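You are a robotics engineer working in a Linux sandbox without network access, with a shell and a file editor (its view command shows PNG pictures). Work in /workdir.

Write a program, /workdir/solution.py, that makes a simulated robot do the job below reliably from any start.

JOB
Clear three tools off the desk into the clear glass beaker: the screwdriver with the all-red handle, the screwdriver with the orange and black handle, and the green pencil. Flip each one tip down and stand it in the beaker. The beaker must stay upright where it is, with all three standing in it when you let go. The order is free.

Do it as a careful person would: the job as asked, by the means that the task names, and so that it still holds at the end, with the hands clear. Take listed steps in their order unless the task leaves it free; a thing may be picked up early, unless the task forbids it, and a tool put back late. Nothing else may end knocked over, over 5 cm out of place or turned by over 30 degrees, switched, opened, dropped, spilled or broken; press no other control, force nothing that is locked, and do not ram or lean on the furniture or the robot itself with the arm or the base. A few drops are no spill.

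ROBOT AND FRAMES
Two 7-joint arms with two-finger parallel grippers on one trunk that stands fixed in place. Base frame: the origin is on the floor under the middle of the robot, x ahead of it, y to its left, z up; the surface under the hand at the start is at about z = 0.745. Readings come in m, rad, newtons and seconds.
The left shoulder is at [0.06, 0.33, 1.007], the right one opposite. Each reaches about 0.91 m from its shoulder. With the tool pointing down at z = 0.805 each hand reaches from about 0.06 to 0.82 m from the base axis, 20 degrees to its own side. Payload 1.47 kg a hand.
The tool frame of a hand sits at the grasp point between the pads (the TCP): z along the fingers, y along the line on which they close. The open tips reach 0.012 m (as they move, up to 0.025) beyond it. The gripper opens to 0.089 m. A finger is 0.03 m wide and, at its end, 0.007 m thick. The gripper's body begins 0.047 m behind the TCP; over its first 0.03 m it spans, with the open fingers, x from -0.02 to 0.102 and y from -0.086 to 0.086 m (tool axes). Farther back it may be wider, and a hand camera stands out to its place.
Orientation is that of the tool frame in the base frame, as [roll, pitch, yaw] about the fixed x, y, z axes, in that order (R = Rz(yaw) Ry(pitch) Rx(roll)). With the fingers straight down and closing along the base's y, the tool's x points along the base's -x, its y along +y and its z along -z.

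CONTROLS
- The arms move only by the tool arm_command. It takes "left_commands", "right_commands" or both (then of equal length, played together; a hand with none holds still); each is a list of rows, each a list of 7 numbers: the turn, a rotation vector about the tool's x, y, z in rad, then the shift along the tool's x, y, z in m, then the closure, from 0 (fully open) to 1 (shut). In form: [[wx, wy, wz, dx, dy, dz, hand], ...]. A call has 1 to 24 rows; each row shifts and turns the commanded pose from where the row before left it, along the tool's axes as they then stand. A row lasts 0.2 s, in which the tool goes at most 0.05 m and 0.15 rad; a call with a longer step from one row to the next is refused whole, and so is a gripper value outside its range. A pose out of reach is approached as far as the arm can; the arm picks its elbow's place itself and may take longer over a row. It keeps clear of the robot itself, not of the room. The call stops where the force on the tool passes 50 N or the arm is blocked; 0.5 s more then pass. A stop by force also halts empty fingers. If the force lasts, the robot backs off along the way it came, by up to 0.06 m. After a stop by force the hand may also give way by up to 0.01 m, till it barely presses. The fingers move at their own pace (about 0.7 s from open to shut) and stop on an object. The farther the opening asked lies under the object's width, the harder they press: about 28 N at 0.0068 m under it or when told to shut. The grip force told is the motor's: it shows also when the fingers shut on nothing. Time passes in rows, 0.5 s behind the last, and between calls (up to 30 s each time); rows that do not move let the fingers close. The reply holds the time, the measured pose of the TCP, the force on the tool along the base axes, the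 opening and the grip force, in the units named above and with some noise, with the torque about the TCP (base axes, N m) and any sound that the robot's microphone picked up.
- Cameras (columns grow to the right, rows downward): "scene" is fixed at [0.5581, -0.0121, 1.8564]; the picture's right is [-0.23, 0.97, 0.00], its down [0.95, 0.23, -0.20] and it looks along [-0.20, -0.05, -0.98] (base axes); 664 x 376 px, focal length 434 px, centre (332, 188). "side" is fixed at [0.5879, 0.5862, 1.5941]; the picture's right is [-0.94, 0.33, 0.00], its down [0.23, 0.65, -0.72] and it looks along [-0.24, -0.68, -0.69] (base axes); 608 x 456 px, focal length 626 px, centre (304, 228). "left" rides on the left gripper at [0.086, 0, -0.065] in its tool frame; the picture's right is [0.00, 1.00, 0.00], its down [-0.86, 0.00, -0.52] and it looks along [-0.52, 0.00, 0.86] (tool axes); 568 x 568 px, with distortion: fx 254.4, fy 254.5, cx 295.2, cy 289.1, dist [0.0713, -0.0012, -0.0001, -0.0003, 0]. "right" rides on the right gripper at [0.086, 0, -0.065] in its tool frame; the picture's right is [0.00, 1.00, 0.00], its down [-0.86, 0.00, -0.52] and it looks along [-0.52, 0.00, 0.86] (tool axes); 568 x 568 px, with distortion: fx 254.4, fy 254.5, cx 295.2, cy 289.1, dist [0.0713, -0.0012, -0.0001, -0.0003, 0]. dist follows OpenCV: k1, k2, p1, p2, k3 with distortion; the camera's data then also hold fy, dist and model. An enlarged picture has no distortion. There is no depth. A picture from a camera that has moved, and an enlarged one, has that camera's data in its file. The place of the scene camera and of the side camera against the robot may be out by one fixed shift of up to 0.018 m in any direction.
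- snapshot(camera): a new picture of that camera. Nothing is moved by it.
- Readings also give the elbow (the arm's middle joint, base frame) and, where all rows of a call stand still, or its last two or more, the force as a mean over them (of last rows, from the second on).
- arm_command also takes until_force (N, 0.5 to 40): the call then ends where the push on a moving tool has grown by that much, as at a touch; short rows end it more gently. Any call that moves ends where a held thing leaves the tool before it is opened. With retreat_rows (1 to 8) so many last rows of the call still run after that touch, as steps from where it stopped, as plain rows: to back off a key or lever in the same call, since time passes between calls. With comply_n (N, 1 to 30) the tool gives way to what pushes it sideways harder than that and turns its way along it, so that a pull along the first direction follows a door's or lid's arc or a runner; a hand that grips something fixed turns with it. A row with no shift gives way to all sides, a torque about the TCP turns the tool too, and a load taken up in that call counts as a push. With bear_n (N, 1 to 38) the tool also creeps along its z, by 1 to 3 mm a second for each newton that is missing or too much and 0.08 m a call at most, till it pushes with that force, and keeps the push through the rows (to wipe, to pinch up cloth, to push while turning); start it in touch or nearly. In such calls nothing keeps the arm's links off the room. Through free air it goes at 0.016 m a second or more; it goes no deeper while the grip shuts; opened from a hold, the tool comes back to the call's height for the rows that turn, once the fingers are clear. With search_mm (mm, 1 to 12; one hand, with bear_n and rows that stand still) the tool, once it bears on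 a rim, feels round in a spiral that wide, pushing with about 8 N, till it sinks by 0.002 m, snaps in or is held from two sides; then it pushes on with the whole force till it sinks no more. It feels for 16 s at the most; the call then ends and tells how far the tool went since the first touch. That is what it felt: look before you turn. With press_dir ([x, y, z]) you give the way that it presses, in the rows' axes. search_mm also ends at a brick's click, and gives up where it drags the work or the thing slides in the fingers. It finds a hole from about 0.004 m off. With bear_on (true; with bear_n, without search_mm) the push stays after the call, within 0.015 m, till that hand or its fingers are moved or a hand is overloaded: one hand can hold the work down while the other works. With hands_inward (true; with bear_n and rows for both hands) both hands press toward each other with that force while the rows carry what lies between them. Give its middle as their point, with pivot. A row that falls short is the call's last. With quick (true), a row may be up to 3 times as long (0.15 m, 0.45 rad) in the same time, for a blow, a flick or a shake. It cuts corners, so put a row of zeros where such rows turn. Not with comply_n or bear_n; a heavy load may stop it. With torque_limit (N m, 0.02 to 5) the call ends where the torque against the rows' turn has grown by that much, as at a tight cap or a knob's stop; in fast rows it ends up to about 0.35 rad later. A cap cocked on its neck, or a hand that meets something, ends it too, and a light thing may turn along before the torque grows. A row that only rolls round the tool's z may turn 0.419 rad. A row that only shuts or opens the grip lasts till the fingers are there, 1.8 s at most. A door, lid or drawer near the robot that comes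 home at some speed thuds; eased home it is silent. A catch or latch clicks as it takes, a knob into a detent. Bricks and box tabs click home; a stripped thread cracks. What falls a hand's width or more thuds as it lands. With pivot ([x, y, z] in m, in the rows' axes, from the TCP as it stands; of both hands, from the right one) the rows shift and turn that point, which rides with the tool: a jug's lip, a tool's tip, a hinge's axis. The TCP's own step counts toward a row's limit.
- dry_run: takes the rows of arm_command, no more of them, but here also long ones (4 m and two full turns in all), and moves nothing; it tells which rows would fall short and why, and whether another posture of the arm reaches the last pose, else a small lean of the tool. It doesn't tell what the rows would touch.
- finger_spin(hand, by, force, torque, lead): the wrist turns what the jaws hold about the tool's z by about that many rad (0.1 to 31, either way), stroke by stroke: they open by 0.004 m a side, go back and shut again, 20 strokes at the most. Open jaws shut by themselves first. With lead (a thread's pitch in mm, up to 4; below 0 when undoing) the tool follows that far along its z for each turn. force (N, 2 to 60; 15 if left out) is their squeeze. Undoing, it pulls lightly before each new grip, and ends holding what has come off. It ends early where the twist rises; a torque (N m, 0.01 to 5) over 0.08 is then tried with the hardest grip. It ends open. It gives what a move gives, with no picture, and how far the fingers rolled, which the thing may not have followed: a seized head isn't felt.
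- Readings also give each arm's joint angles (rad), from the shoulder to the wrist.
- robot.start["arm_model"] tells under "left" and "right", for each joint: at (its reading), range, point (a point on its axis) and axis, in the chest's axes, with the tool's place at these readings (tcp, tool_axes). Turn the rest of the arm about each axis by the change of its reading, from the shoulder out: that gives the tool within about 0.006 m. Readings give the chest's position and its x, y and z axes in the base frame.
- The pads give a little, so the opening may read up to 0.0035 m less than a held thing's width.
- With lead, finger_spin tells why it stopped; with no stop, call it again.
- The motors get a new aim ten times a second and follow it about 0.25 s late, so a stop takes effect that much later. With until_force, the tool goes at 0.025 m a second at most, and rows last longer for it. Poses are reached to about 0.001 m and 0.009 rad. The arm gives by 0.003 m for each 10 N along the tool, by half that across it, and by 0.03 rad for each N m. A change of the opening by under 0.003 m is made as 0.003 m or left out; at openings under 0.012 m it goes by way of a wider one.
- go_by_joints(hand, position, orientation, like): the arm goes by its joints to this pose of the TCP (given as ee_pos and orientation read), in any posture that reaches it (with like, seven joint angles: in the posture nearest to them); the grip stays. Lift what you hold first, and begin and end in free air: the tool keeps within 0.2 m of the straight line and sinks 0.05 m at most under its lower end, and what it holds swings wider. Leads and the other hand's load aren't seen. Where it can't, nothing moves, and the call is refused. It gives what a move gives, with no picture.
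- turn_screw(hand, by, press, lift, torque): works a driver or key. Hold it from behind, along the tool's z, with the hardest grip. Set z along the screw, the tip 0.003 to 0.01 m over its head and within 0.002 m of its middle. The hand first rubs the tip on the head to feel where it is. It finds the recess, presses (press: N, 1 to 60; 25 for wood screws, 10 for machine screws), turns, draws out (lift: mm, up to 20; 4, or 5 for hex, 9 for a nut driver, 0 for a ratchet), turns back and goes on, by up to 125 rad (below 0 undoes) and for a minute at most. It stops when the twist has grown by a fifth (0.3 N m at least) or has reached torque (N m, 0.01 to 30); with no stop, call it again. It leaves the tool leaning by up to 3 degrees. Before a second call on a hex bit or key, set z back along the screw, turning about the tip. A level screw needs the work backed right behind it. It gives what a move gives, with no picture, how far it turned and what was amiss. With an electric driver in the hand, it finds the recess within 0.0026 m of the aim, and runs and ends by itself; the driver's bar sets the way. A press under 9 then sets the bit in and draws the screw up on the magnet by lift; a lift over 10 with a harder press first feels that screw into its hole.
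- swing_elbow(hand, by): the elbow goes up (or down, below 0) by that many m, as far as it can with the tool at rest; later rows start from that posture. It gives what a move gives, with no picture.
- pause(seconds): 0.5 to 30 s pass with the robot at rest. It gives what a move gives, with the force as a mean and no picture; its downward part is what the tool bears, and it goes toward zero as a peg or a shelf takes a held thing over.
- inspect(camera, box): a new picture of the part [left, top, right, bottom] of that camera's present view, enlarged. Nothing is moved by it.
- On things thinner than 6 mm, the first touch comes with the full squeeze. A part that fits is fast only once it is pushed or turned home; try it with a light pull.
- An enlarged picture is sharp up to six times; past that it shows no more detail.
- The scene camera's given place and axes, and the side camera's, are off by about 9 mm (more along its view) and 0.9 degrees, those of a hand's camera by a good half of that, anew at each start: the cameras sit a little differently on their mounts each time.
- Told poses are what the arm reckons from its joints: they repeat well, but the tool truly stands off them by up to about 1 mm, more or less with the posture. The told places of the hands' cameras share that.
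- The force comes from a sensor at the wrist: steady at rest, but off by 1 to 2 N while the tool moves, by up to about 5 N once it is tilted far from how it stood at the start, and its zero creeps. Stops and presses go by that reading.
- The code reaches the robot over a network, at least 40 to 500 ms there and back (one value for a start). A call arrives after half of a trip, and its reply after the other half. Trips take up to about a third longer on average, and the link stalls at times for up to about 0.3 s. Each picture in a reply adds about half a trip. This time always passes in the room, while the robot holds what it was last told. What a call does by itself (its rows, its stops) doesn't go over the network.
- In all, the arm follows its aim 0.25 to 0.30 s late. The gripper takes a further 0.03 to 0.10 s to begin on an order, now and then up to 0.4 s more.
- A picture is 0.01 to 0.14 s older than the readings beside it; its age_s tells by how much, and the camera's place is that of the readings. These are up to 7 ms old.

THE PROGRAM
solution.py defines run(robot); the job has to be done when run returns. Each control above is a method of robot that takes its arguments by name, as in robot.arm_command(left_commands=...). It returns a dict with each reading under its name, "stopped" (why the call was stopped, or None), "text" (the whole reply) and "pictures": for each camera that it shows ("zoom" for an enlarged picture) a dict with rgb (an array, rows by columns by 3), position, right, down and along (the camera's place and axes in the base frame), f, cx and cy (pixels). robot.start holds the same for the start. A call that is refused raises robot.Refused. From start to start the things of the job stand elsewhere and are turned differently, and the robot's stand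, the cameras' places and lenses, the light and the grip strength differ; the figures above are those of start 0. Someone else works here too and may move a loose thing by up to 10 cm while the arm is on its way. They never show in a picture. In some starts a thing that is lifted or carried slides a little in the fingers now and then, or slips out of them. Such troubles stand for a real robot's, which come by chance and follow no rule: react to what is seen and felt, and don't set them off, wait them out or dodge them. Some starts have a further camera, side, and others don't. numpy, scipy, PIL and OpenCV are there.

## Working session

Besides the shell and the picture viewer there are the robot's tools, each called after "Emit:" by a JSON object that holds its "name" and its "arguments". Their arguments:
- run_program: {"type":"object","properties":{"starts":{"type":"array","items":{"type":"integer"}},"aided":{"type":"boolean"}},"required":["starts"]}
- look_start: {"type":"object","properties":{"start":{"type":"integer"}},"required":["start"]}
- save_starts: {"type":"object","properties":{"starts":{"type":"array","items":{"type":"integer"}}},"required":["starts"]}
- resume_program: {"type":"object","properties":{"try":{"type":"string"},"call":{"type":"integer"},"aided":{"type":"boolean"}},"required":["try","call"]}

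Start 0 reads:
time_s: 0.0
left_ee_pos: [0.3901, 0.0344, 1.0939]
left_orientation: [-3.141, 0.0, -3.141]
left_contact_force: [0.0, 0.0, 0.0]
left_moment: [0.0, 0.0, 0.0]
left_finger_gap: 0.0887
left_gripper_force: 0.1
left_joint angles: [0.653, -0.119, 0.072, 1.806, 0.009, 1.454, -2.419]
left_elbow: [0.0721, 0.3162, 1.304]
right_ee_pos: [0.3126, -0.2355, 1.1694]
right_orientation: [-3.14, -0.002, -3.139]
right_contact_force: [0.0, 0.0, 0.0]
right_moment: [0.0, 0.0, 0.0]
right_finger_gap: 0.0887
right_gripper_force: 0.0
right_joint angles: [1.157, -0.731, -0.426, 1.986, -0.288, 1.833, -2.388]
right_elbow: [0.0149, -0.485, 1.257]
chest position: [-0.0001, -0.0, 1.0071]
chest axes: [[1.0, 0.0, 0.0], [0.0, 1.0, 0.0], [0.0, 0.0, 1.0]]
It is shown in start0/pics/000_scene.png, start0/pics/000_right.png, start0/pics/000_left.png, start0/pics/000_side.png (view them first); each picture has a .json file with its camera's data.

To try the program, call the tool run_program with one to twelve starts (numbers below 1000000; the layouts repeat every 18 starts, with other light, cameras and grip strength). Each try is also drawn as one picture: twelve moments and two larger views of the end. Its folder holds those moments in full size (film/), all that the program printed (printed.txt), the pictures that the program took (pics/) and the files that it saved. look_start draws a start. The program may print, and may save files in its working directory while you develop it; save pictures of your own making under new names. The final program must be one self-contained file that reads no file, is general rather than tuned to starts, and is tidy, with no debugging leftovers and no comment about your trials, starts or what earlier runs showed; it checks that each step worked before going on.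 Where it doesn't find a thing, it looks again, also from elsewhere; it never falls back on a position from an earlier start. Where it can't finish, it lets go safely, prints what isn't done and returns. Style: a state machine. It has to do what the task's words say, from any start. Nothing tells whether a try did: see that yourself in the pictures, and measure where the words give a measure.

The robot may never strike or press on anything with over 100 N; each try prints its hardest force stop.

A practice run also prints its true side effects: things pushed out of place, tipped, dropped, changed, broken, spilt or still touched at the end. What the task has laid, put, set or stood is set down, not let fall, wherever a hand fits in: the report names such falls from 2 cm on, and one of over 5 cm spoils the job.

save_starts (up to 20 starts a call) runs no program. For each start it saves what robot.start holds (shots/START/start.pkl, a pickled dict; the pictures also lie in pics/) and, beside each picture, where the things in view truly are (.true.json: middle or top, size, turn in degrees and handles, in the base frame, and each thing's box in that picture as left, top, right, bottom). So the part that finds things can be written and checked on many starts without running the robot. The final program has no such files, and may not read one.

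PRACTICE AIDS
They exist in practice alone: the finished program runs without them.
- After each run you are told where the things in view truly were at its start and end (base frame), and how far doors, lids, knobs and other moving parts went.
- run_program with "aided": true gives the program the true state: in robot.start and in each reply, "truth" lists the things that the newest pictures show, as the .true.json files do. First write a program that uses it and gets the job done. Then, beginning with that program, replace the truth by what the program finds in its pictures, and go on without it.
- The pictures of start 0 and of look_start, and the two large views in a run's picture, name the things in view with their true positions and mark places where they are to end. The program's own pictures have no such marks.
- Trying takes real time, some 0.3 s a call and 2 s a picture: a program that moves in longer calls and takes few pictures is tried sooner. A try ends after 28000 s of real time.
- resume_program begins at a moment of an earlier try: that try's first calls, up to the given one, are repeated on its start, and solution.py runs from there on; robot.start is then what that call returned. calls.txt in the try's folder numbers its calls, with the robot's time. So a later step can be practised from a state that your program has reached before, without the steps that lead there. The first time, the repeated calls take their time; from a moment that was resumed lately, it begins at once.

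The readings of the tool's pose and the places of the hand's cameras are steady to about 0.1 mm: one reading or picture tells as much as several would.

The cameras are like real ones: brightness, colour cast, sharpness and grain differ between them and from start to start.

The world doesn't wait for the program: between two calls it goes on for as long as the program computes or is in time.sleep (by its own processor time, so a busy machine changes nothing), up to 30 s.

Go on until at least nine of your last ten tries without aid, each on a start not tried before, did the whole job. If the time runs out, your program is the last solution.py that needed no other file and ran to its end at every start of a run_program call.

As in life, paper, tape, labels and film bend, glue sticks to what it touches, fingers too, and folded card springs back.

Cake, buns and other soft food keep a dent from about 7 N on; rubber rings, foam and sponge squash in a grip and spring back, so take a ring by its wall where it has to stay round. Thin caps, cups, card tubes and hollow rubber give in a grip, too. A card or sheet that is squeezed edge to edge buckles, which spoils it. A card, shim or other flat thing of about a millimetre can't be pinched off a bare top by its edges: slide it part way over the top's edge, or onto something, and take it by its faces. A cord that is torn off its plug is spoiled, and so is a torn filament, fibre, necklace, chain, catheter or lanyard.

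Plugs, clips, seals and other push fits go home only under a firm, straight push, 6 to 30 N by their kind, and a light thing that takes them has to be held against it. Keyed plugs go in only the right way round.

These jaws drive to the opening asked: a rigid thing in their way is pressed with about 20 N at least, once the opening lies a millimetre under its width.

```bash
cd /workdir; ls -laR . | head -50; for f in start0/pics/*.json; do echo $f; cat $f; echo; done; nproc; free -g; python3 -c "import cv2, scipy, numpy, sys; print(cv2.__version__, scipy.__version__, numpy.__version__, sys.version)"; pip list 2>/dev/null
```

```text
.:
total 16
drwxr-xr-x  4 agent agent 4096 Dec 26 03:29 .
drwxr-xr-x 22 root  root  4096 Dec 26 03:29 ..
drwxr-xr-x  2 agent agent 4096 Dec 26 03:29 pics
drwxr-xr-x  3 agent agent 4096 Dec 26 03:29 start0

./pics:
total 8
drwxr-xr-x 2 agent agent 4096 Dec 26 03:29 .
drwxr-xr-x 4 agent agent 4096 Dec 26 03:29 ..

./start0:
total 12
drwxr-xr-x 3 agent agent 4096 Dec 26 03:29 .
drwxr-xr-x 4 agent agent 4096 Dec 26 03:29 ..
drwxr-xr-x 2 agent agent 4096 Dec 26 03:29 pics

./start0/pics:
total 1812
drwxr-xr-x 2 agent agent   4096 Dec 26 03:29 .
drwxr-xr-x 3 agent agent   4096 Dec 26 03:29 ..
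-rw-r--r-- 1 agent agent    272 Jan  1  1970 000_left.json
-rw-r--r-- 1 agent agent 486976 Jan  1  1970 000_left.png
-rw-r--r-- 1 agent agent    275 Jan  1  1970 000_right.json
-rw-r--r-- 1 agent agent 439948 Jan  1  1970 000_right.png
-rw-r--r-- 1 agent agent    197 Jan  1  1970 000_scene.json
-rw-r--r-- 1 agent agent 453260 Jan  1  1970 000_scene.png
-rw-r--r-- 1 agent agent    196 Jan  1  1970 000_side.json
-rw-r--r-- 1 agent agent 444999 Jan  1  1970 000_side.png
start0/pics/000_left.json
{"position": [0.3037, 0.0344, 1.159], "right": [0.0007, 1.0, 0.0021], "down": [0.8553, -0.0017, 0.518], "along": [0.518, 0.0015, -0.8553], "f": 254.4, "cx": 295.2, "cy": 289.1, "fy": 254.5, "dist": [0.0713, -0.0012, -0.0001, -0.0003, 0], "model": "radial", "age_s": 0.117}
start0/pics/000_right.json
{"position": [0.2272, -0.2351, 1.2342], "right": [-0.001, 1.0, -0.0002], "down": [0.8564, 0.001, 0.5163], "along": [0.5163, 0.0003, -0.8564], "f": 254.4, "cx": 295.2, "cy": 289.1, "fy": 254.5, "dist": [0.0713, -0.0012, -0.0001, -0.0003, 0], "model": "radial", "age_s": 0.105}
start0/pics/000_scene.json
{"position": [0.5581, -0.0121, 1.8564], "right": [-0.2307, 0.973, 0.0], "down": [0.9527, 0.2259, -0.2034], "along": [-0.198, -0.0469, -0.9791], "f": 434.1, "cx": 332.0, "cy": 188.0, "age_s": 0.108}
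start0/pics/000_side.json
{"position": [0.5879, 0.5862, 1.5941], "right": [-0.9423, 0.3348, 0.0], "down": [0.2313, 0.651, -0.723], "along": [-0.2421, -0.6813, -0.6908], "f": 626.4, "cx": 304.0, "cy": 228.0, "age_s": 0.098}
2
               total        used        free      shared  buff/cache   available
Mem:               3           0           3           0           0           3
Swap:              0           0           0
4.12.0 1.16.1 2.3.5 3.13.15 (main, Aug  5 2026, 12:25:43) [GCC 15.3.0]
```

View /workdir/start0/pics/000_scene.png

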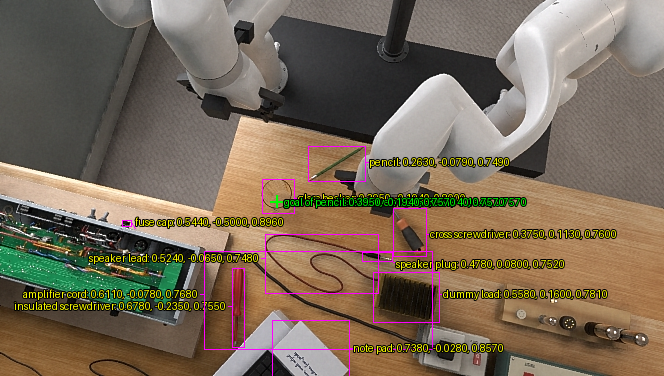

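View /workdir/start0/pics/000_side.png

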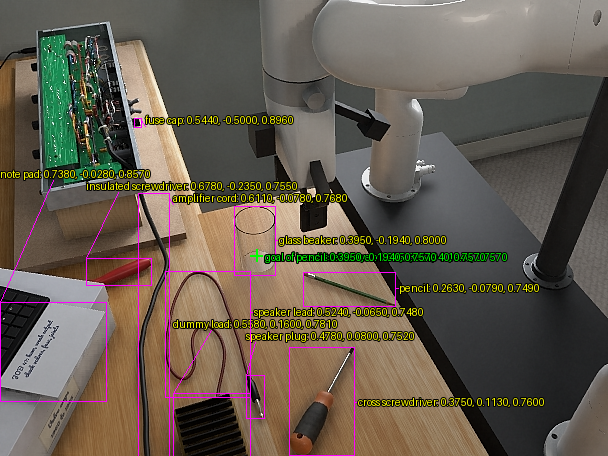

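View /workdir/start0/pics/000_left.png

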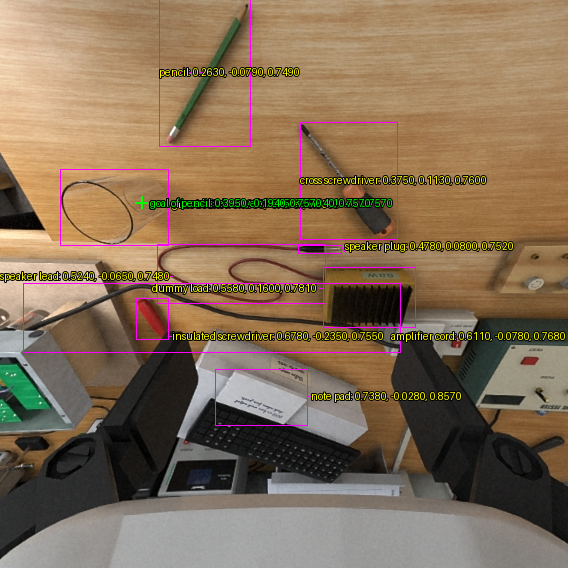

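View /workdir/start0/pics/000_right.png

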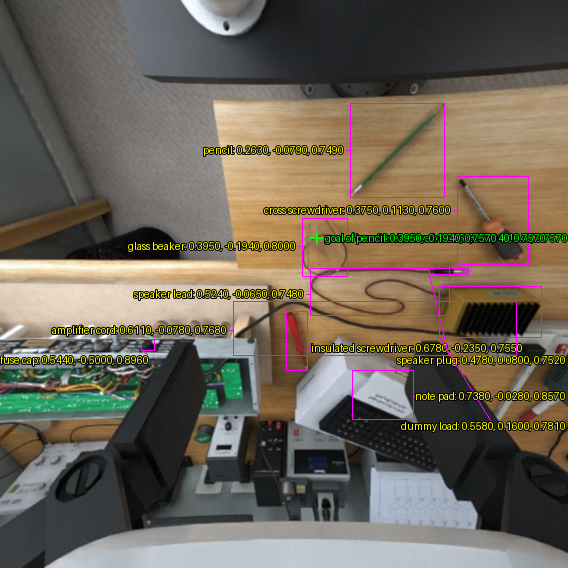

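Emit:
{"name": "save_starts", "arguments": {"starts": [0,1,2,3,4,5,6,7,8,9,10,11,12,13,14,15,16,17]}}

```text
shots/0: start.pkl, pics/000_scene.true.json, pics/000_right.true.json, pics/000_left.true.json, pics/000_side.true.json
shots/1: start.pkl, pics/000_scene.true.json, pics/000_right.true.json, pics/000_left.true.json, pics/000_side.true.json
shots/2: start.pkl, pics/000_scene.true.json, pics/000_right.true.json, pics/000_left.true.json, pics/000_side.true.json
shots/3: start.pkl, pics/000_scene.true.json, pics/000_right.true.json, pics/000_left.true.json, pics/000_side.true.json
shots/4: start.pkl, pics/000_scene.true.json, pics/000_right.true.json, pics/000_left.true.json, pics/000_side.true.json
shots/5: start.pkl, pics/000_scene.true.json, pics/000_right.true.json, pics/000_left.true.json, pics/000_side.true.json
shots/6: start.pkl, pics/000_scene.true.json, pics/000_right.true.json, pics/000_left.true.json, pics/000_side.true.json
shots/7: start.pkl, pics/000_scene.true.json, pics/000_right.true.json, pics/000_left.true.json, pics/000_side.true.json
shots/8: start.pkl, pics/000_scene.true.json, pics/000_right.true.json, pics/000_left.true.json, pics/000_side.true.json
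shots/9: start.pkl, pics/000_scene.true.json, pics/000_right.true.json, pics/000_left.true.json, pics/000_side.true.json
shots/10: start.pkl, pics/000_scene.true.json, pics/000_right.true.json, pics/000_left.true.json, pics/000_side.true.json
shots/11: start.pkl, pics/000_scene.true.json, pics/000_right.true.json, pics/000_left.true.json, pics/000_side.true.json
shots/12: start.pkl, pics/000_scene.true.json, pics/000_right.true.json, pics/000_left.true.json, pics/000_side.true.json
shots/13: start.pkl, pics/000_scene.true.json, pics/000_right.true.json, pics/000_left.true.json, pics/000_side.true.json
shots/14: start.pkl, pics/000_scene.true.json, pics/000_right.true.json, pics/000_left.true.json, pics/000_side.true.json
shots/15: start.pkl, pics/000_scene.true.json, pics/000_right.true.json, pics/000_left.true.json, pics/000_side.true.json
shots/16: start.pkl, pics/000_scene.true.json, pics/000_right.true.json, pics/000_left.true.json, pics/000_side.true.json
shots/17: start.pkl, pics/000_scene.true.json, pics/000_right.true.json, pics/000_left.true.json, pics/000_side.true.json
```

```bash
cd /workdir; ls -R shots/0 shots/1; cat shots/0/pics/000_scene.true.json; echo; python3 -c "
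import pickle
s=pickle.load(open('shots/0/start.pkl','rb'))
for k,v in s.items():
    if k=='pictures':
        for c,p in v.items(): print(c,{a:(b if a!='rgb' else b.shape) for a,b in p.items()})
    else: print(k,repr(v))
"
```

```text
shots/0:
pics
start.pkl

shots/0/pics:
000_left.json
000_left.png
000_left.true.json
000_right.json
000_right.png
000_right.true.json
000_scene.json
000_scene.png
000_scene.true.json
000_side.json
000_side.png
000_side.true.json

shots/1:
pics
start.pkl

shots/1/pics:
000_left.json
000_left.png
000_left.true.json
000_right.json
000_right.png
000_right.true.json
000_scene.json
000_scene.png
000_scene.true.json
000_side.json
000_side.png
000_side.true.json
{"time_s": 0.0, "things": [{"name": "insulated screwdriver", "centre": [0.678, -0.235, 0.755], "size": [0.023, 0.02, 0.19], "yaw": 103.0, "tilt": 90, "foot_top_z": [0.74, 0.77], "box": [232, 268, 244, 347]}, {"name": "glass beaker", "centre": [0.395, -0.194, 0.8], "size": [0.072, 0.07, 0.11], "yaw": -78.0, "tilt": 0, "foot_top_z": [0.745, 0.855], "box": [262, 179, 294, 213]}, {"name": "cross screwdriver", "centre": [0.375, 0.113, 0.76], "size": [0.204, 0.034, 0.031], "yaw": -135.0, "tilt": 0, "foot_top_z": [0.745, 0.776], "handles": [[0.415, 0.153, 0.76]], "box": [393, 208, 426, 256]}, {"name": "pencil", "centre": [0.263, -0.079, 0.749], "size": [0.172, 0.008, 0.008], "yaw": 136.0, "tilt": 0, "foot_top_z": [0.745, 0.753], "box": [308, 146, 365, 181]}, {"name": "speaker plug", "centre": [0.478, 0.08, 0.752], "size": [0.013, 0.013, 0.07], "yaw": -177.0, "tilt": 90, "foot_top_z": [0.745, 0.758], "box": [362, 252, 392, 261]}, {"name": "dummy load", "centre": [0.558, 0.16, 0.781], "size": [0.14, 0.085, 0.072], "yaw": -90.0, "tilt": 0, "foot_top_z": [0.745, 0.817], "box": [373, 272, 439, 322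]}, {"name": "speaker lead", "centre": [0.524, -0.065, 0.748], "corners": [[0.525, -0.202, 0.748], [0.535, 0.09, 0.757], [0.478, 0.039, 0.752], [0.494, -0.199, 0.748]], "top_z": 0.757, "box": [265, 234, 378, 293]}, {"name": "amplifier cord", "centre": [0.611, -0.078, 0.768], "corners": [[0.655, 0.238, 0.805], [0.655, 0.238, 0.805], [0.571, -0.361, 0.85], [0.571, -0.361, 0.85]], "top_z": 0.861, "box": [204, 251, 432, 349]}, {"name": "note pad", "centre": [0.738, -0.028, 0.857], "size": [0.148, 0.09, 0.008], "yaw": -121.0, "tilt": 0, "foot_top_z": [0.853, 0.861], "box": [272, 320, 349, 376]}, {"name": "fuse cap", "centre": [0.544, -0.5, 0.896], "size": [0.016, 0.016, 0.009], "yaw": -91.0, "tilt": 90, "foot_top_z": [0.888, 0.904], "box": [122, 220, 131, 226]}]}
stopped None
text 'time_s: 0.0\nleft_ee_pos: [0.3901, 0.0344, 1.0939]\nleft_orientation: [-3.141, 0.0, -3.141]\nleft_contact_force: [0.0, 0.0, 0.0]\nleft_moment: [0.0, 0.0, 0.0]\nleft_finger_gap: 0.0887\nleft_gripper_force: 0.1\nleft_joint angles: [0.653, -0.119, 0.072, 1.806, 0.009, 1.454, -2.419]\nleft_elbow: [0.0721, 0.3162, 1.304]\nright_ee_pos: [0.3126, -0.2355, 1.1694]\nright_orientation: [-3.14, -0.002, -3.139]\nright_contact_force: [0.0, 0.0, 0.0]\nright_moment: [0.0, 0.0, 0.0]\nright_finger_gap: 0.0887\nright_gripper_force: 0.0\nright_joint angles: [1.157, -0.731, -0.426, 1.986, -0.288, 1.833, -2.388]\nright_elbow: [0.0149, -0.485, 1.257]\nchest position: [-0.0001, -0.0, 1.0071]\nchest axes: [[1.0, 0.0, 0.0], [0.0, 1.0, 0.0], [0.0, 0.0, 1.0]]'
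time_s 0.0
left_ee_pos [0.3901, 0.0344, 1.0939]
left_orientation [-3.141, 0.0, -3.141]
left_contact_force [0.0, 0.0, 0.0]
left_moment [0.0, 0.0, 0.0]
left_finger_gap 0.0887
left_gripper_force 0.1
left_joint angles [0.653, -0.119, 0.072, 1.806, 0.009, 1.454, -2.419]
left_elbow [0.0721, 0.3162, 1.304]
right_ee_pos [0.3126, -0.2355, 1.1694]
right_orientation [-3.14, -0.002, -3.139]
right_contact_force [0.0, 0.0, 0.0]
right_moment [0.0, 0.0, 0.0]
right_finger_gap 0.0887
right_gripper_force 0.0
right_joint angles [1.157, -0.731, -0.426, 1.986, -0.288, 1.833, -2.388]
right_elbow [0.0149, -0.485, 1.257]
chest position [-0.0001, -0.0, 1.0071]
chest axes [[1.0, 0.0, 0.0], [0.0, 1.0, 0.0], [0.0, 0.0, 1.0]]
scene {'position': array([ 0.5581, -0.0121,  1.8564]), 'right': array([-0.2307,  0.973 ,  0.    ]), 'down': array([ 0.9527,  0.2259, -0.2034]), 'along': array([-0.198 , -0.0469, -0.9791]), 'f': 434.1, 'cx': 332.0, 'cy': 188.0, 'age_s': 0.108, 'rgb': (376, 664, 3)}
right {'position': array([ 0.2272, -0.2351,  1.2342]), 'right': array([-1.e-03,  1.e+00, -2.e-04]), 'down': array([0.8564, 0.001 , 0.5163]), 'along': array([ 5.163e-01,  3.000e-04, -8.564e-01]), 'f': 254.4, 'cx': 295.2, 'cy': 289.1, 'fy': 254.5, 'dist': array([ 0.0713, -0.0012, -0.0001, -0.0003,  0.    ]), 'model': 'radial', 'age_s': 0.105, 'rgb': (568, 568, 3)}
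left {'position': array([0.3037, 0.0344, 1.159 ]), 'right': array([7.0e-04, 1.0e+00, 2.1e-03]), 'down': array([ 0.8553, -0.0017,  0.518 ]), 'along': array([ 0.518 ,  0.0015, -0.8553]), 'f': 254.4, 'cx': 295.2, 'cy': 289.1, 'fy': 254.5, 'dist': array([ 0.0713, -0.0012, -0.0001, -0.0003,  0.    ]), 'model': 'radial', 'age_s': 0.117, 'rgb': (568, 568, 3)}
side {'position': array([0.5879, 0.5862, 1.5941]), 'right': array([-0.9423,  0.3348,  0.    ]), 'down': array([ 0.2313,  0.651 , -0.723 ]), 'along': array([-0.2421, -0.6813, -0.6908]), 'f': 626.4, 'cx': 304.0, 'cy': 228.0, 'age_s': 0.098, 'rgb': (456, 608, 3)}
arm_model {'left': {'at': [0.65206, -0.11816, 0.07226, 1.80659, 0.0089, 1.45351, -2.4192], 'range': [[-3.05433, 3.05433], [-2.02458, 2.05949], [-3.05433, 3.05433], [-0.05236, 3.15905], [-3.05433, 3.05433], [-1.65806, 3.10669], [-3.05433, 3.05433]], 'point': [[0.06, 0.33, 0.0], [0.06, 0.33, 0.0], [0.0326, 0.3509, 0.291], [0.0716, 0.3164, 0.2971], [0.3331, 0.0849, 0.3337], [0.3331, 0.0849, 0.3337], [0.39, 0.0346, 0.2367]], 'axis': [[0.0, 0.0, -1.0], [0.6068, 0.7949, 0.0], [0.0936, -0.0715, -0.993], [0.6622, 0.7493, 0.0085], [-0.7448, 0.6568, 0.1178], [0.6614, 0.75, -0.0003], [0.0008, -0.0003, 1.0]], 'slides': [False, False, False, False, False, False, False], 'tcp': [0.3899, 0.0347, 0.0869], 'tool_axes': [[-1.0, 0.0003, 0.0008], [0.0003, 1.0, 0.0003], [-0.0008, 0.0003, -1.0]]}, 'right': {'at': [1.15663, -0.73077, -0.42534, 1.98706, -0.28868, 1.83172, -2.38709], 'range': [[-3.05433, 3.05433], [-2.02458, 2.05949], [-3.05433, 3.05433], [-0.05236, 3.15905], [-3.05433, 3.05433], [-1.65806, 3.10669], [-3.05433, 3.05433]], 'point': [[0.06, -0.33, 0.0], [0.06, -0.33, 0.0], [-0.0187, -0.509, 0.2182], [0.0155, -0.4852, 0.2501], [0.2579, -0.2871, 0.4093], [0.2579, -0.2871, 0.4093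], [0.3129, -0.2352, 0.312]], 'axis': [[0.0, 0.0, 1.0], [-0.9155, 0.4024, 0.0], [-0.2686, -0.6111, 0.7446], [-0.7102, 0.6478, 0.2755], [0.7037, 0.6631, 0.255], [-0.6858, 0.7278, 0.0003], [-0.0024, -0.0019, -1.0]], 'slides': [False, False, False, False, False, False, False], 'tcp': [0.3126, -0.2355, 0.1622], 'tool_axes': [[-1.0, -0.0013, 0.0024], [-0.0013, 1.0, -0.0019], [-0.0024, -0.0019, -1.0]]}}
```

```bash
cd /workdir; mkdir -p dev; cat > dev/list.py <<'E'
import pickle, json, glob, numpy as np
for i in range(18):
    s=pickle.load(open(f'shots/{i}/start.pkl','rb'))
    T={}
    for f in glob.glob(f'shots/{i}/pics/*.true.json'):
        for t in json.load(open(f))['things']:
            T.setdefault(t['name'],t)
    print('---',i,list(s['pictures']), 'L',s['left_ee_pos'],s['left_orientation'],'R',s['right_ee_pos'],s['right_orientation'], 'chest',s['chest position'])
    for n in ['insulated screwdriver','cross screwdriver','pencil','glass beaker']:
        t=T.get(n)
        print('   ',n, t and {k:v for k,v in t.items() if k not in('name','box')})
    print('   others', [(n,t['centre']) for n,t in T.items() if n not in ['insulated screwdriver','cross screwdriver','pencil','glass beaker']])
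    print('   scene', s['pictures']['scene']['position'], s['pictures']['scene']['f'], s['pictures']['scene']['rgb'].shape, s['pictures']['left']['f'], s['pictures']['left']['rgb'].shape)
E
python3 dev/list.py
python3 -c "
from PIL import Image
import pickle
for k in range(3):
    ims=[Image.fromarray(pickle.load(open(f'shots/{i}/start.pkl','rb'))['pictures']['scene']['rgb']) for i in range(6*k,6*k+6)]
    M=Image.new('RGB',(664*2,376*3))
    for j,im in enumerate(ims): M.paste(im,((j%2)*664,(j//2)*376))
    M.save(f'dev/scenes{k}.png')
"
```

```text
--- 0 ['scene', 'right', 'left', 'side'] L [0.3901, 0.0344, 1.0939] [-3.141, 0.0, -3.141] R [0.3126, -0.2355, 1.1694] [-3.14, -0.002, -3.139] chest [-0.0001, -0.0, 1.0071]
    insulated screwdriver {'centre': [0.678, -0.235, 0.755], 'size': [0.023, 0.02, 0.19], 'yaw': 103.0, 'tilt': 90, 'foot_top_z': [0.74, 0.77]}
    cross screwdriver {'centre': [0.375, 0.113, 0.76], 'size': [0.204, 0.034, 0.031], 'yaw': -135.0, 'tilt': 0, 'foot_top_z': [0.745, 0.776], 'handles': [[0.415, 0.153, 0.76]]}
    pencil {'centre': [0.263, -0.079, 0.749], 'size': [0.172, 0.008, 0.008], 'yaw': 136.0, 'tilt': 0, 'foot_top_z': [0.745, 0.753]}
    glass beaker {'centre': [0.395, -0.194, 0.8], 'size': [0.072, 0.07, 0.11], 'yaw': -78.0, 'tilt': 0, 'foot_top_z': [0.745, 0.855]}
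   others [('speaker plug', [0.478, 0.08, 0.752]), ('dummy load', [0.558, 0.16, 0.781]), ('speaker lead', [0.524, -0.065, 0.748]), ('amplifier cord', [0.611, -0.078, 0.768]), ('note pad', [0.738, -0.028, 0.857]), ('fuse cap', [0.544, -0.5, 0.896])]
   scene [ 0.5581 -0.0121  1.8564] 434.1 (376, 664, 3) 254.4 (568, 568, 3)
--- 1 ['scene', 'right', 'left', 'side'] L [0.4038, 0.2244, 1.0848] [-3.14, 0.0, -3.141] R [0.4514, -0.6665, 1.0461] [-3.14, 0.0, -3.14] chest [-0.0001, 0.0001, 1.007]
    insulated screwdriver {'centre': [0.728, -0.185, 0.755], 'size': [0.023, 0.02, 0.19], 'yaw': 103.0, 'tilt': 90, 'foot_top_z': [0.74, 0.77]}
    cross screwdriver {'centre': [0.404, 0.361, 0.76], 'size': [0.204, 0.034, 0.031], 'yaw': -73.0, 'tilt': 0, 'foot_top_z': [0.745, 0.776], 'handles': [[0.388, 0.415, 0.76]]}
    pencil {'centre': [0.388, -0.129, 0.749], 'size': [0.172, 0.008, 0.008], 'yaw': -19.0, 'tilt': 0, 'foot_top_z': [0.745, 0.753]}
    glass beaker {'centre': [0.475, 0.024, 0.8], 'size': [0.072, 0.07, 0.11], 'yaw': -179.0, 'tilt': 0, 'foot_top_z': [0.745, 0.855]}
   others [('amplifier standby switch', [0.588, -0.534, 0.892]), ('amplifier power switch', [0.589, -0.507, 0.886]), ('valve shield', [0.63, -0.658, 0.836]), ('fuse cap', [0.594, -0.45, 0.896]), ('amplifier chassis', [0.686, -0.581, 0.858]), ('power valve', [0.634, -0.483, 0.831]), ('left power valve retainer', [0.622, -0.404, 0.857])]
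   scene [ 0.1664 -0.2842  1.9301] 516.5 (376, 664, 3) 254.4 (568, 568, 3)
--- 2 ['scene', 'right', 'left', 'side'] L [0.372, 0.1217, 1.1536] [-3.142, 0.0, 3.141] R [0.339, -0.1957, 1.1532] [3.142, 0.0, 3.142] chest [0.0, -0.0, 1.007]
    insulated screwdriver {'centre': [0.678, -0.235, 0.755], 'size': [0.023, 0.02, 0.19], 'yaw': 103.0, 'tilt': 90, 'foot_top_z': [0.74, 0.77]}
    cross screwdriver {'centre': [0.273, 0.268, 0.76], 'size': [0.204, 0.034, 0.031], 'yaw': 162.0, 'tilt': 0, 'foot_top_z': [0.745, 0.776], 'handles': [[0.327, 0.251, 0.76]]}
    pencil {'centre': [0.408, -0.129, 0.749], 'size': [0.172, 0.008, 0.008], 'yaw': -71.0, 'tilt': 0, 'foot_top_z': [0.745, 0.753]}
    glass beaker {'centre': [0.257, -0.124, 0.8], 'size': [0.072, 0.07, 0.11], 'yaw': 103.0, 'tilt': 0, 'foot_top_z': [0.745, 0.855]}
   others [('dummy load', [0.558, 0.16, 0.781]), ('speaker plug', [0.478, 0.08, 0.752]), ('fuse cap', [0.544, -0.5, 0.896])]
   scene [0.5677 0.1845 1.8762] 516.5 (376, 664, 3) 254.4 (568, 568, 3)
--- 3 ['scene', 'right', 'left', 'side'] L [0.3719, 0.1218, 1.0943] [3.141, 0.0, 3.14] R [0.328, -0.2146, 1.1744] [3.142, -0.002, 3.14] chest [-0.0, -0.0, 1.007]
    insulated screwdriver {'centre': [0.728, -0.185, 0.755], 'size': [0.023, 0.02, 0.19], 'yaw': 103.0, 'tilt': 90, 'foot_top_z': [0.74, 0.77]}
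    cross screwdriver {'centre': [0.327, 0.283, 0.76], 'size': [0.204, 0.034, 0.031], 'yaw': -20.0, 'tilt': 0, 'foot_top_z': [0.745, 0.776], 'handles': [[0.274, 0.302, 0.76]]}
    pencil {'centre': [0.355, -0.178, 0.749], 'size': [0.172, 0.008, 0.008], 'yaw': -64.0, 'tilt': 0, 'foot_top_z': [0.745, 0.753]}
    glass beaker {'centre': [0.472, -0.15, 0.8], 'size': [0.072, 0.07, 0.11], 'yaw': -142.0, 'tilt': 0, 'foot_top_z': [0.745, 0.855]}
   others [('speaker plug', [0.528, 0.13, 0.752]), ('dummy load', [0.608, 0.21, 0.781]), ('speaker lead', [0.574, -0.015, 0.748])]
   scene [0.7274 0.2262 1.8207] 516.5 (376, 664, 3) 254.4 (568, 568, 3)
--- 4 ['scene', 'right', 'left', 'side'] L [0.3188, 0.0337, 1.1589] [3.141, 0.0, -3.142] R [0.358, -0.2932, 1.1186] [3.14, 0.002, -3.14] chest [-0.0, 0.0, 1.0071]
    insulated screwdriver {'centre': [0.678, -0.185, 0.755], 'size': [0.023, 0.02, 0.19], 'yaw': 103.0, 'tilt': 90, 'foot_top_z': [0.74, 0.77]}
    cross screwdriver {'centre': [0.393, 0.023, 0.76], 'size': [0.204, 0.034, 0.031], 'yaw': -119.0, 'tilt': 0, 'foot_top_z': [0.745, 0.776], 'handles': [[0.42, 0.072, 0.76]]}
    pencil {'centre': [0.235, -0.147, 0.749], 'size': [0.172, 0.008, 0.008], 'yaw': 48.0, 'tilt': 0, 'foot_top_z': [0.745, 0.753]}
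    glass beaker {'centre': [0.414, -0.23, 0.8], 'size': [0.072, 0.07, 0.11], 'yaw': 135.0, 'tilt': 0, 'foot_top_z': [0.745, 0.855]}
   others [('fuse cap', [0.544, -0.45, 0.896]), ('amplifier power switch', [0.539, -0.507, 0.886]), ('rectifier valve', [0.587, -0.347, 0.833]), ('amplifier standby switch', [0.538, -0.534, 0.892]), ('power valve', [0.586, -0.413, 0.831]), ('pine block', [0.651, -0.315, 0.815]), ('speaker plug', [0.478, 0.13, 0.752])]
   scene [0.6313 0.0245 1.8009] 420.5 (376, 664, 3) 254.4 (568, 568, 3)
--- 5 ['scene', 'right', 'left', 'side'] L [0.3685, 0.1337, 1.111] [3.14, 0.0, -3.14] R [0.3642, -0.1416, 1.1366] [3.141, 0.0, 3.14] chest [0.0, -0.0001, 1.0071]
    insulated screwdriver {'centre': [0.678, -0.135, 0.755], 'size': [0.023, 0.02, 0.19], 'yaw': 103.0, 'tilt': 90, 'foot_top_z': [0.74, 0.77]}
    cross screwdriver {'centre': [0.282, 0.281, 0.76], 'size': [0.204, 0.034, 0.031], 'yaw': 34.0, 'tilt': 0, 'foot_top_z': [0.745, 0.776], 'handles': [[0.236, 0.249, 0.76]]}
    pencil {'centre': [0.399, 0.034, 0.749], 'size': [0.172, 0.008, 0.008], 'yaw': 45.0, 'tilt': 0, 'foot_top_z': [0.745, 0.753]}
    glass beaker {'centre': [0.368, -0.21, 0.8], 'size': [0.072, 0.07, 0.11], 'yaw': 23.0, 'tilt': 0, 'foot_top_z': [0.745, 0.855]}
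   others [('speaker plug', [0.478, 0.18, 0.752]), ('fuse cap', [0.544, -0.4, 0.896]), ('dummy load', [0.558, 0.26, 0.781]), ('speaker lead', [0.524, 0.035, 0.748]), ('rectifier valve', [0.587, -0.297, 0.833]), ('amplifier cord', [0.611, 0.022, 0.768]), ('power valve', [0.586, -0.363, 0.831]), ('amplifier power switch', [0.539, -0.457, 0.886]), ('pine block', [0.651, -0.265, 0.815])]
   scene [0.5899 0.1287 1.8394] 398.0 (376, 664, 3) 254.4 (568, 568, 3)
--- 6 ['scene', 'right', 'left', 'side'] L [0.3778, 0.1041, 1.0782] [-3.141, 0.0, -3.141] R [0.3244, -0.2188, 1.1299] [3.142, -0.002, -3.14] chest [-0.0001, -0.0001, 1.007]
    insulated screwdriver {'centre': [0.678, -0.235, 0.755], 'size': [0.023, 0.02, 0.19], 'yaw': 103.0, 'tilt': 90, 'foot_top_z': [0.74, 0.77]}
    cross screwdriver {'centre': [0.279, -0.001, 0.76], 'size': [0.204, 0.034, 0.031], 'yaw': 94.0, 'tilt': 0, 'foot_top_z': [0.745, 0.776], 'handles': [[0.283, -0.057, 0.76]]}
    pencil {'centre': [0.302, -0.233, 0.749], 'size': [0.172, 0.008, 0.008], 'yaw': 163.0, 'tilt': 0, 'foot_top_z': [0.745, 0.753]}
    glass beaker {'centre': [0.396, 0.131, 0.8], 'size': [0.072, 0.07, 0.11], 'yaw': -20.0, 'tilt': 0, 'foot_top_z': [0.745, 0.855]}
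   others [('speaker plug', [0.478, 0.08, 0.752]), ('dummy load', [0.558, 0.16, 0.781]), ('speaker lead', [0.524, -0.065, 0.748]), ('rectifier retainer', [0.573, -0.388, 0.857]), ('amplifier plug', [0.655, 0.272, 0.793]), ('fuse cap', [0.544, -0.5, 0.896]), ('amplifier cord', [0.611, -0.078, 0.768]), ('rectifier valve', [0.587, -0.397, 0.833]), ('note pad', [0.738, -0.028, 0.857])]
   scene [ 0.1518 -0.1208  1.8228] 421.0 (376, 664, 3) 254.4 (568, 568, 3)
--- 7 ['scene', 'right', 'left', 'side'] L [0.3195, 0.0292, 1.1759] [-3.14, 0.0, -3.139] R [0.3359, -0.3184, 1.1297] [3.14, 0.002, 3.141] chest [-0.0002, 0.0001, 1.0068]
    insulated screwdriver {'centre': [0.678, -0.235, 0.755], 'size': [0.023, 0.02, 0.19], 'yaw': 103.0, 'tilt': 90, 'foot_top_z': [0.74, 0.77]}
    cross screwdriver {'centre': [0.347, 0.175, 0.76], 'size': [0.204, 0.034, 0.031], 'yaw': -97.0, 'tilt': 0, 'foot_top_z': [0.745, 0.776], 'handles': [[0.354, 0.231, 0.76]]}
    pencil {'centre': [0.337, -0.233, 0.749], 'size': [0.172, 0.008, 0.008], 'yaw': -78.0, 'tilt': 0, 'foot_top_z': [0.745, 0.753]}
    glass beaker {'centre': [0.432, -0.289, 0.8], 'size': [0.072, 0.07, 0.11], 'yaw': 160.0, 'tilt': 0, 'foot_top_z': [0.745, 0.855]}
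   others [('fuse cap', [0.544, -0.5, 0.896]), ('amplifier power switch', [0.539, -0.557, 0.886]), ('rectifier valve', [0.587, -0.397, 0.833]), ('amplifier standby switch', [0.538, -0.584, 0.892]), ('power valve', [0.586, -0.463, 0.831]), ('pine block', [0.651, -0.365, 0.815])]
   scene [0.6194 0.205  1.7955] 516.5 (376, 664, 3) 254.4 (568, 568, 3)
--- 8 ['scene', 'right', 'left', 'side'] L [0.3818, 0.0864, 1.0994] [3.14, 0.002, 3.14] R [0.3935, -0.2428, 1.1137] [3.141, 0.0, -3.142] chest [0.0001, 0.0001, 1.007]
    insulated screwdriver {'centre': [0.678, -0.185, 0.755], 'size': [0.023, 0.02, 0.19], 'yaw': 103.0, 'tilt': 90, 'foot_top_z': [0.74, 0.77]}
    cross screwdriver {'centre': [0.364, 0.293, 0.76], 'size': [0.204, 0.034, 0.031], 'yaw': -163.0, 'tilt': 0, 'foot_top_z': [0.745, 0.776], 'handles': [[0.418, 0.309, 0.76]]}
    pencil {'centre': [0.327, -0.22, 0.749], 'size': [0.172, 0.008, 0.008], 'yaw': 108.0, 'tilt': 0, 'foot_top_z': [0.745, 0.753]}
    glass beaker {'centre': [0.247, -0.053, 0.8], 'size': [0.072, 0.07, 0.11], 'yaw': 131.0, 'tilt': 0, 'foot_top_z': [0.745, 0.855]}
   others [('fuse cap', [0.544, -0.45, 0.896]), ('rectifier valve', [0.587, -0.347, 0.833]), ('speaker plug', [0.478, 0.13, 0.752]), ('amplifier power switch', [0.539, -0.507, 0.886]), ('power valve', [0.586, -0.413, 0.831]), ('dummy load', [0.558, 0.21, 0.781]), ('speaker lead', [0.524, -0.015, 0.748]), ('amplifier standby switch', [0.538, -0.534, 0.892]), ('pine block', [0.651, -0.315, 0.815]), ('amplifier cord', [0.611, -0.028, 0.768]), ('note pad', [0.738, 0.022, 0.857])]
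   scene [0.4022 0.1736 1.8693] 469.3 (376, 664, 3) 254.4 (568, 568, 3)
--- 9 ['scene', 'right', 'left', 'side'] L [0.3669, 0.1361, 1.1698] [3.142, 0.001, -3.141] R [0.357, -0.1609, 1.1491] [-3.142, 0.0, 3.14] chest [0.0001, 0.0001, 1.0071]
    insulated screwdriver {'centre': [0.678, -0.135, 0.755], 'size': [0.023, 0.02, 0.19], 'yaw': 103.0, 'tilt': 90, 'foot_top_z': [0.74, 0.77]}
    cross screwdriver {'centre': [0.263, 0.178, 0.76], 'size': [0.204, 0.034, 0.031], 'yaw': 94.0, 'tilt': 0, 'foot_top_z': [0.745, 0.776], 'handles': [[0.267, 0.122, 0.76]]}
    pencil {'centre': [0.293, -0.164, 0.749], 'size': [0.172, 0.008, 0.008], 'yaw': 6.0, 'tilt': 0, 'foot_top_z': [0.745, 0.753]}
    glass beaker {'centre': [0.401, 0.097, 0.8], 'size': [0.072, 0.07, 0.11], 'yaw': -46.0, 'tilt': 0, 'foot_top_z': [0.745, 0.855]}
   others [('fuse cap', [0.544, -0.4, 0.896]), ('rectifier valve', [0.587, -0.297, 0.833]), ('speaker plug', [0.478, 0.18, 0.752]), ('amplifier power switch', [0.539, -0.457, 0.886]), ('power valve', [0.586, -0.363, 0.831])]
   scene [ 0.3471 -0.0322  1.864 ] 391.3 (376, 664, 3) 254.4 (568, 568, 3)
--- 10 ['scene', 'right', 'left', 'side'] L [0.4334, 0.162, 1.0661] [3.141, 0.0, -3.141] R [0.3378, -0.1982, 1.1554] [-3.14, 0.0, -3.141] chest [-0.0001, -0.0001, 1.0071]
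    insulated screwdriver {'centre': [0.678, -0.185, 0.755], 'size': [0.023, 0.02, 0.19], 'yaw': 103.0, 'tilt': 90, 'foot_top_z': [0.74, 0.77]}
    cross screwdriver {'centre': [0.348, 0.275, 0.76], 'size': [0.204, 0.034, 0.031], 'yaw': -178.0, 'tilt': 0, 'foot_top_z': [0.745, 0.776], 'handles': [[0.404, 0.277, 0.76]]}
    pencil {'centre': [0.258, -0.043, 0.749], 'size': [0.172, 0.008, 0.008], 'yaw': -13.0, 'tilt': 0, 'foot_top_z': [0.745, 0.753]}
    glass beaker {'centre': [0.313, -0.215, 0.8], 'size': [0.072, 0.07, 0.11], 'yaw': 85.0, 'tilt': 0, 'foot_top_z': [0.745, 0.855]}
   others [('dummy load', [0.558, 0.21, 0.781]), ('speaker plug', [0.478, 0.13, 0.752]), ('speaker lead', [0.524, -0.015, 0.748]), ('amplifier plug', [0.655, 0.322, 0.793]), ('note pad', [0.738, 0.022, 0.857]), ('amplifier cord', [0.611, -0.028, 0.768]), ('fuse cap', [0.544, -0.45, 0.896]), ('bench outlet switch', [0.659, 0.4, 0.784]), ('rectifier valve', [0.587, -0.347, 0.833])]
   scene [0.7672 0.2087 2.1614] 516.5 (376, 664, 3) 254.4 (568, 568, 3)
--- 11 ['scene', 'right', 'left', 'side'] L [0.3614, 0.1518, 1.1342] [-3.142, 0.0, -3.14] R [0.3787, -0.0987, 1.1745] [-3.141, 0.001, -3.141] chest [0.0, -0.0001, 1.0071]
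    insulated screwdriver {'centre': [0.678, -0.185, 0.755], 'size': [0.023, 0.02, 0.19], 'yaw': 103.0, 'tilt': 90, 'foot_top_z': [0.74, 0.77]}
    cross screwdriver {'centre': [0.374, 0.324, 0.76], 'size': [0.204, 0.034, 0.031], 'yaw': 73.0, 'tilt': 0, 'foot_top_z': [0.745, 0.776], 'handles': [[0.358, 0.27, 0.76]]}
    pencil {'centre': [0.301, 0.033, 0.749], 'size': [0.172, 0.008, 0.008], 'yaw': -58.0, 'tilt': 0, 'foot_top_z': [0.745, 0.753]}
    glass beaker {'centre': [0.415, -0.004, 0.8], 'size': [0.072, 0.07, 0.11], 'yaw': -76.0, 'tilt': 0, 'foot_top_z': [0.745, 0.855]}
   others [('speaker plug', [0.478, 0.13, 0.752]), ('dummy load', [0.558, 0.21, 0.781])]
   scene [0.6761 0.1379 1.8724] 508.0 (376, 664, 3) 254.4 (568, 568, 3)
--- 12 ['scene', 'right', 'left', 'side'] L [0.3195, 0.0208, 1.1756] [3.14, 0.0, 3.14] R [0.3942, -0.2428, 1.0769] [-3.142, 0.0, 3.14] chest [-0.0001, -0.0001, 1.0069]
    insulated screwdriver {'centre': [0.678, -0.185, 0.755], 'size': [0.023, 0.02, 0.19], 'yaw': 103.0, 'tilt': 90, 'foot_top_z': [0.74, 0.77]}
    cross screwdriver {'centre': [0.276, 0.11, 0.76], 'size': [0.204, 0.034, 0.031], 'yaw': 141.0, 'tilt': 0, 'foot_top_z': [0.745, 0.776], 'handles': [[0.32, 0.074, 0.76]]}
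    pencil {'centre': [0.31, -0.234, 0.749], 'size': [0.172, 0.008, 0.008], 'yaw': -16.0, 'tilt': 0, 'foot_top_z': [0.745, 0.753]}
    glass beaker {'centre': [0.27, -0.04, 0.8], 'size': [0.072, 0.07, 0.11], 'yaw': -73.0, 'tilt': 0, 'foot_top_z': [0.745, 0.855]}
   others [('rectifier retainer', [0.573, -0.338, 0.857]), ('fuse cap', [0.544, -0.45, 0.896]), ('left power valve retainer', [0.572, -0.404, 0.857]), ('rectifier valve', [0.587, -0.347, 0.833]), ('power valve', [0.586, -0.413, 0.831]), ('amplifier power switch', [0.539, -0.507, 0.886]), ('amplifier standby switch', [0.538, -0.534, 0.892]), ('pine block', [0.651, -0.315, 0.815]), ('speaker lead', [0.524, -0.015, 0.748]), ('reverb knob', [0.734, -0.414, 0.89]), ('amplifier cord', [0.611, -0.028, 0.768])]
   scene [ 0.2283 -0.0971  1.8284] 426.1 (376, 664, 3) 254.4 (568, 568, 3)
--- 13 ['scene', 'right', 'left', 'side'] L [0.3675, 0.1357, 1.1526] [3.141, 0.0, 3.139] R [0.4022, -0.2292, 1.0837] [3.141, -0.002, 3.14] chest [0.0001, 0.0001, 1.007]
    insulated screwdriver {'centre': [0.678, -0.185, 0.755], 'size': [0.023, 0.02, 0.19], 'yaw': 103.0, 'tilt': 90, 'foot_top_z': [0.74, 0.77]}
    cross screwdriver {'centre': [0.301, 0.21, 0.76], 'size': [0.204, 0.034, 0.031], 'yaw': -56.0, 'tilt': 0, 'foot_top_z': [0.745, 0.776], 'handles': [[0.27, 0.257, 0.76]]}
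    pencil {'centre': [0.314, -0.161, 0.749], 'size': [0.172, 0.008, 0.008], 'yaw': 89.0, 'tilt': 0, 'foot_top_z': [0.745, 0.753]}
    glass beaker {'centre': [0.327, 0.029, 0.8], 'size': [0.072, 0.07, 0.11], 'yaw': -15.0, 'tilt': 0, 'foot_top_z': [0.745, 0.855]}
   others [('fuse cap', [0.544, -0.45, 0.896]), ('rectifier valve', [0.587, -0.347, 0.833]), ('power valve', [0.586, -0.413, 0.831]), ('amplifier power switch', [0.539, -0.507, 0.886]), ('pine block', [0.651, -0.315, 0.815]), ('amplifier standby switch', [0.538, -0.534, 0.892]), ('speaker lead', [0.524, -0.015, 0.748]), ('speaker plug', [0.478, 0.13, 0.752]), ('dummy load', [0.558, 0.21, 0.781]), ('reverb knob', [0.734, -0.414, 0.89]), ('amplifier cord', [0.611, -0.028, 0.768])]
   scene [ 0.3861 -0.0624  1.8655] 363.2 (376, 664, 3) 254.4 (568, 568, 3)
--- 14 ['scene', 'right', 'left', 'side'] L [0.3765, 0.1087, 1.1518] [3.141, -0.002, -3.141] R [0.3523, -0.1704, 1.1051] [3.14, 0.0, 3.141] chest [0.0, -0.0, 1.0068]
    insulated screwdriver {'centre': [0.678, -0.185, 0.755], 'size': [0.023, 0.02, 0.19], 'yaw': 103.0, 'tilt': 90, 'foot_top_z': [0.74, 0.77]}
    cross screwdriver {'centre': [0.245, 0.26, 0.76], 'size': [0.204, 0.034, 0.031], 'yaw': -61.0, 'tilt': 0, 'foot_top_z': [0.745, 0.776], 'handles': [[0.217, 0.309, 0.76]]}
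    pencil {'centre': [0.229, -0.234, 0.749], 'size': [0.172, 0.008, 0.008], 'yaw': -81.0, 'tilt': 0, 'foot_top_z': [0.745, 0.753]}
    glass beaker {'centre': [0.341, -0.009, 0.8], 'size': [0.072, 0.07, 0.11], 'yaw': 85.0, 'tilt': 0, 'foot_top_z': [0.745, 0.855]}
   others [('fuse cap', [0.544, -0.45, 0.896]), ('rectifier valve', [0.587, -0.347, 0.833]), ('left power valve retainer', [0.572, -0.404, 0.857]), ('speaker plug', [0.478, 0.13, 0.752]), ('speaker lead', [0.524, -0.015, 0.748]), ('dummy load', [0.558, 0.21, 0.781]), ('power valve', [0.586, -0.413, 0.831]), ('pine block', [0.651, -0.315, 0.815]), ('amplifier power switch', [0.539, -0.507, 0.886]), ('amplifier cord', [0.611, -0.028, 0.768])]
   scene [0.6319 0.255  1.8226] 516.5 (376, 664, 3) 254.4 (568, 568, 3)
--- 15 ['scene', 'right', 'left', 'side'] L [0.3888, 0.0476, 1.0862] [3.141, 0.0, 3.141] R [0.4931, -0.4212, 1.0753] [3.141, 0.0, 3.141] chest [0.0001, -0.0001, 1.0071]
    insulated screwdriver {'centre': [0.678, -0.185, 0.755], 'size': [0.023, 0.02, 0.19], 'yaw': 103.0, 'tilt': 90, 'foot_top_z': [0.74, 0.77]}
    cross screwdriver {'centre': [0.252, -0.014, 0.76], 'size': [0.204, 0.034, 0.031], 'yaw': 136.0, 'tilt': 0, 'foot_top_z': [0.745, 0.776], 'handles': [[0.293, -0.053, 0.76]]}
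    pencil {'centre': [0.31, -0.261, 0.749], 'size': [0.172, 0.008, 0.008], 'yaw': 55.0, 'tilt': 0, 'foot_top_z': [0.745, 0.753]}
    glass beaker {'centre': [0.408, -0.041, 0.8], 'size': [0.072, 0.07, 0.11], 'yaw': -10.0, 'tilt': 0, 'foot_top_z': [0.745, 0.855]}
   others [('fuse cap', [0.544, -0.45, 0.896]), ('amplifier power switch', [0.539, -0.507, 0.886]), ('amplifier standby switch', [0.538, -0.534, 0.892]), ('rectifier retainer', [0.573, -0.338, 0.857]), ('power valve', [0.586, -0.413, 0.831]), ('rectifier valve', [0.587, -0.347, 0.833]), ('amplifier chassis', [0.636, -0.581, 0.858]), ('valve shield', [0.582, -0.567, 0.836]), ('reverb knob', [0.734, -0.414, 0.89]), ('bass knob', [0.732, -0.514, 0.89])]
   scene [ 0.5998 -0.2566  1.8022] 347.8 (376, 664, 3) 254.4 (568, 568, 3)
--- 16 ['scene', 'right', 'left', 'side'] L [0.3769, 0.1066, 1.1629] [3.141, 0.0, -3.141] R [0.3937, -0.243, 1.0834] [-3.14, 0.002, 3.14] chest [0.0001, -0.0002, 1.0071]
    insulated screwdriver {'centre': [0.678, -0.135, 0.755], 'size': [0.023, 0.02, 0.19], 'yaw': 103.0, 'tilt': 90, 'foot_top_z': [0.74, 0.77]}
    cross screwdriver {'centre': [0.324, 0.235, 0.76], 'size': [0.204, 0.034, 0.031], 'yaw': -170.0, 'tilt': 0, 'foot_top_z': [0.745, 0.776], 'handles': [[0.38, 0.245, 0.76]]}
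    pencil {'centre': [0.363, -0.212, 0.749], 'size': [0.172, 0.008, 0.008], 'yaw': 173.0, 'tilt': 0, 'foot_top_z': [0.745, 0.753]}
    glass beaker {'centre': [0.385, -0.118, 0.8], 'size': [0.072, 0.07, 0.11], 'yaw': 99.0, 'tilt': 0, 'foot_top_z': [0.745, 0.855]}
   others [('fuse cap', [0.544, -0.4, 0.896]), ('rectifier valve', [0.587, -0.297, 0.833]), ('amplifier power switch', [0.539, -0.457, 0.886]), ('amplifier standby switch', [0.538, -0.484, 0.892]), ('power valve', [0.586, -0.363, 0.831]), ('pine block', [0.651, -0.265, 0.815]), ('reverb knob', [0.734, -0.364, 0.89]), ('valve shield', [0.582, -0.517, 0.836]), ('amplifier chassis', [0.636, -0.531, 0.858]), ('speaker plug', [0.478, 0.18, 0.752]), ('speaker lead', [0.524, 0.035, 0.748])]
   scene [ 0.2891 -0.1509  1.7953] 463.5 (376, 664, 3) 254.4 (568, 568, 3)
--- 17 ['scene', 'right', 'left', 'side'] L [0.3737, 0.1175, 1.0668] [-3.142, 0.0, -3.142] R [0.3973, -0.2371, 1.0977] [-3.141, 0.0, -3.141] chest [-0.0001, 0.0, 1.0069]
    insulated screwdriver {'centre': [0.728, -0.185, 0.755], 'size': [0.023, 0.02, 0.19], 'yaw': 103.0, 'tilt': 90, 'foot_top_z': [0.74, 0.77]}
    cross screwdriver {'centre': [0.329, 0.3, 0.76], 'size': [0.204, 0.034, 0.031], 'yaw': -123.0, 'tilt': 0, 'foot_top_z': [0.745, 0.776], 'handles': [[0.36, 0.347, 0.76]]}
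    pencil {'centre': [0.308, -0.145, 0.749], 'size': [0.172, 0.008, 0.008], 'yaw': 179.0, 'tilt': 9, 'foot_top_z': [0.744, 0.753]}
    glass beaker {'centre': [0.411, -0.045, 0.8], 'size': [0.072, 0.07, 0.11], 'yaw': 26.0, 'tilt': 0, 'foot_top_z': [0.745, 0.855]}
   others [('rectifier retainer', [0.623, -0.338, 0.857]), ('speaker plug', [0.528, 0.13, 0.752]), ('fuse cap', [0.594, -0.45, 0.896]), ('rectifier valve', [0.637, -0.347, 0.833]), ('dummy load', [0.608, 0.21, 0.781]), ('amplifier power switch', [0.589, -0.507, 0.886]), ('power valve', [0.636, -0.413, 0.831]), ('speaker lead', [0.574, -0.015, 0.748]), ('right power valve retainer', [0.62, -0.474, 0.857]), ('amplifier standby switch', [0.588, -0.534, 0.892]), ('pine block', [0.701, -0.315, 0.815])]
   scene [0.5226 0.3014 2.2374] 516.5 (376, 664, 3) 254.4 (568, 568, 3)
```

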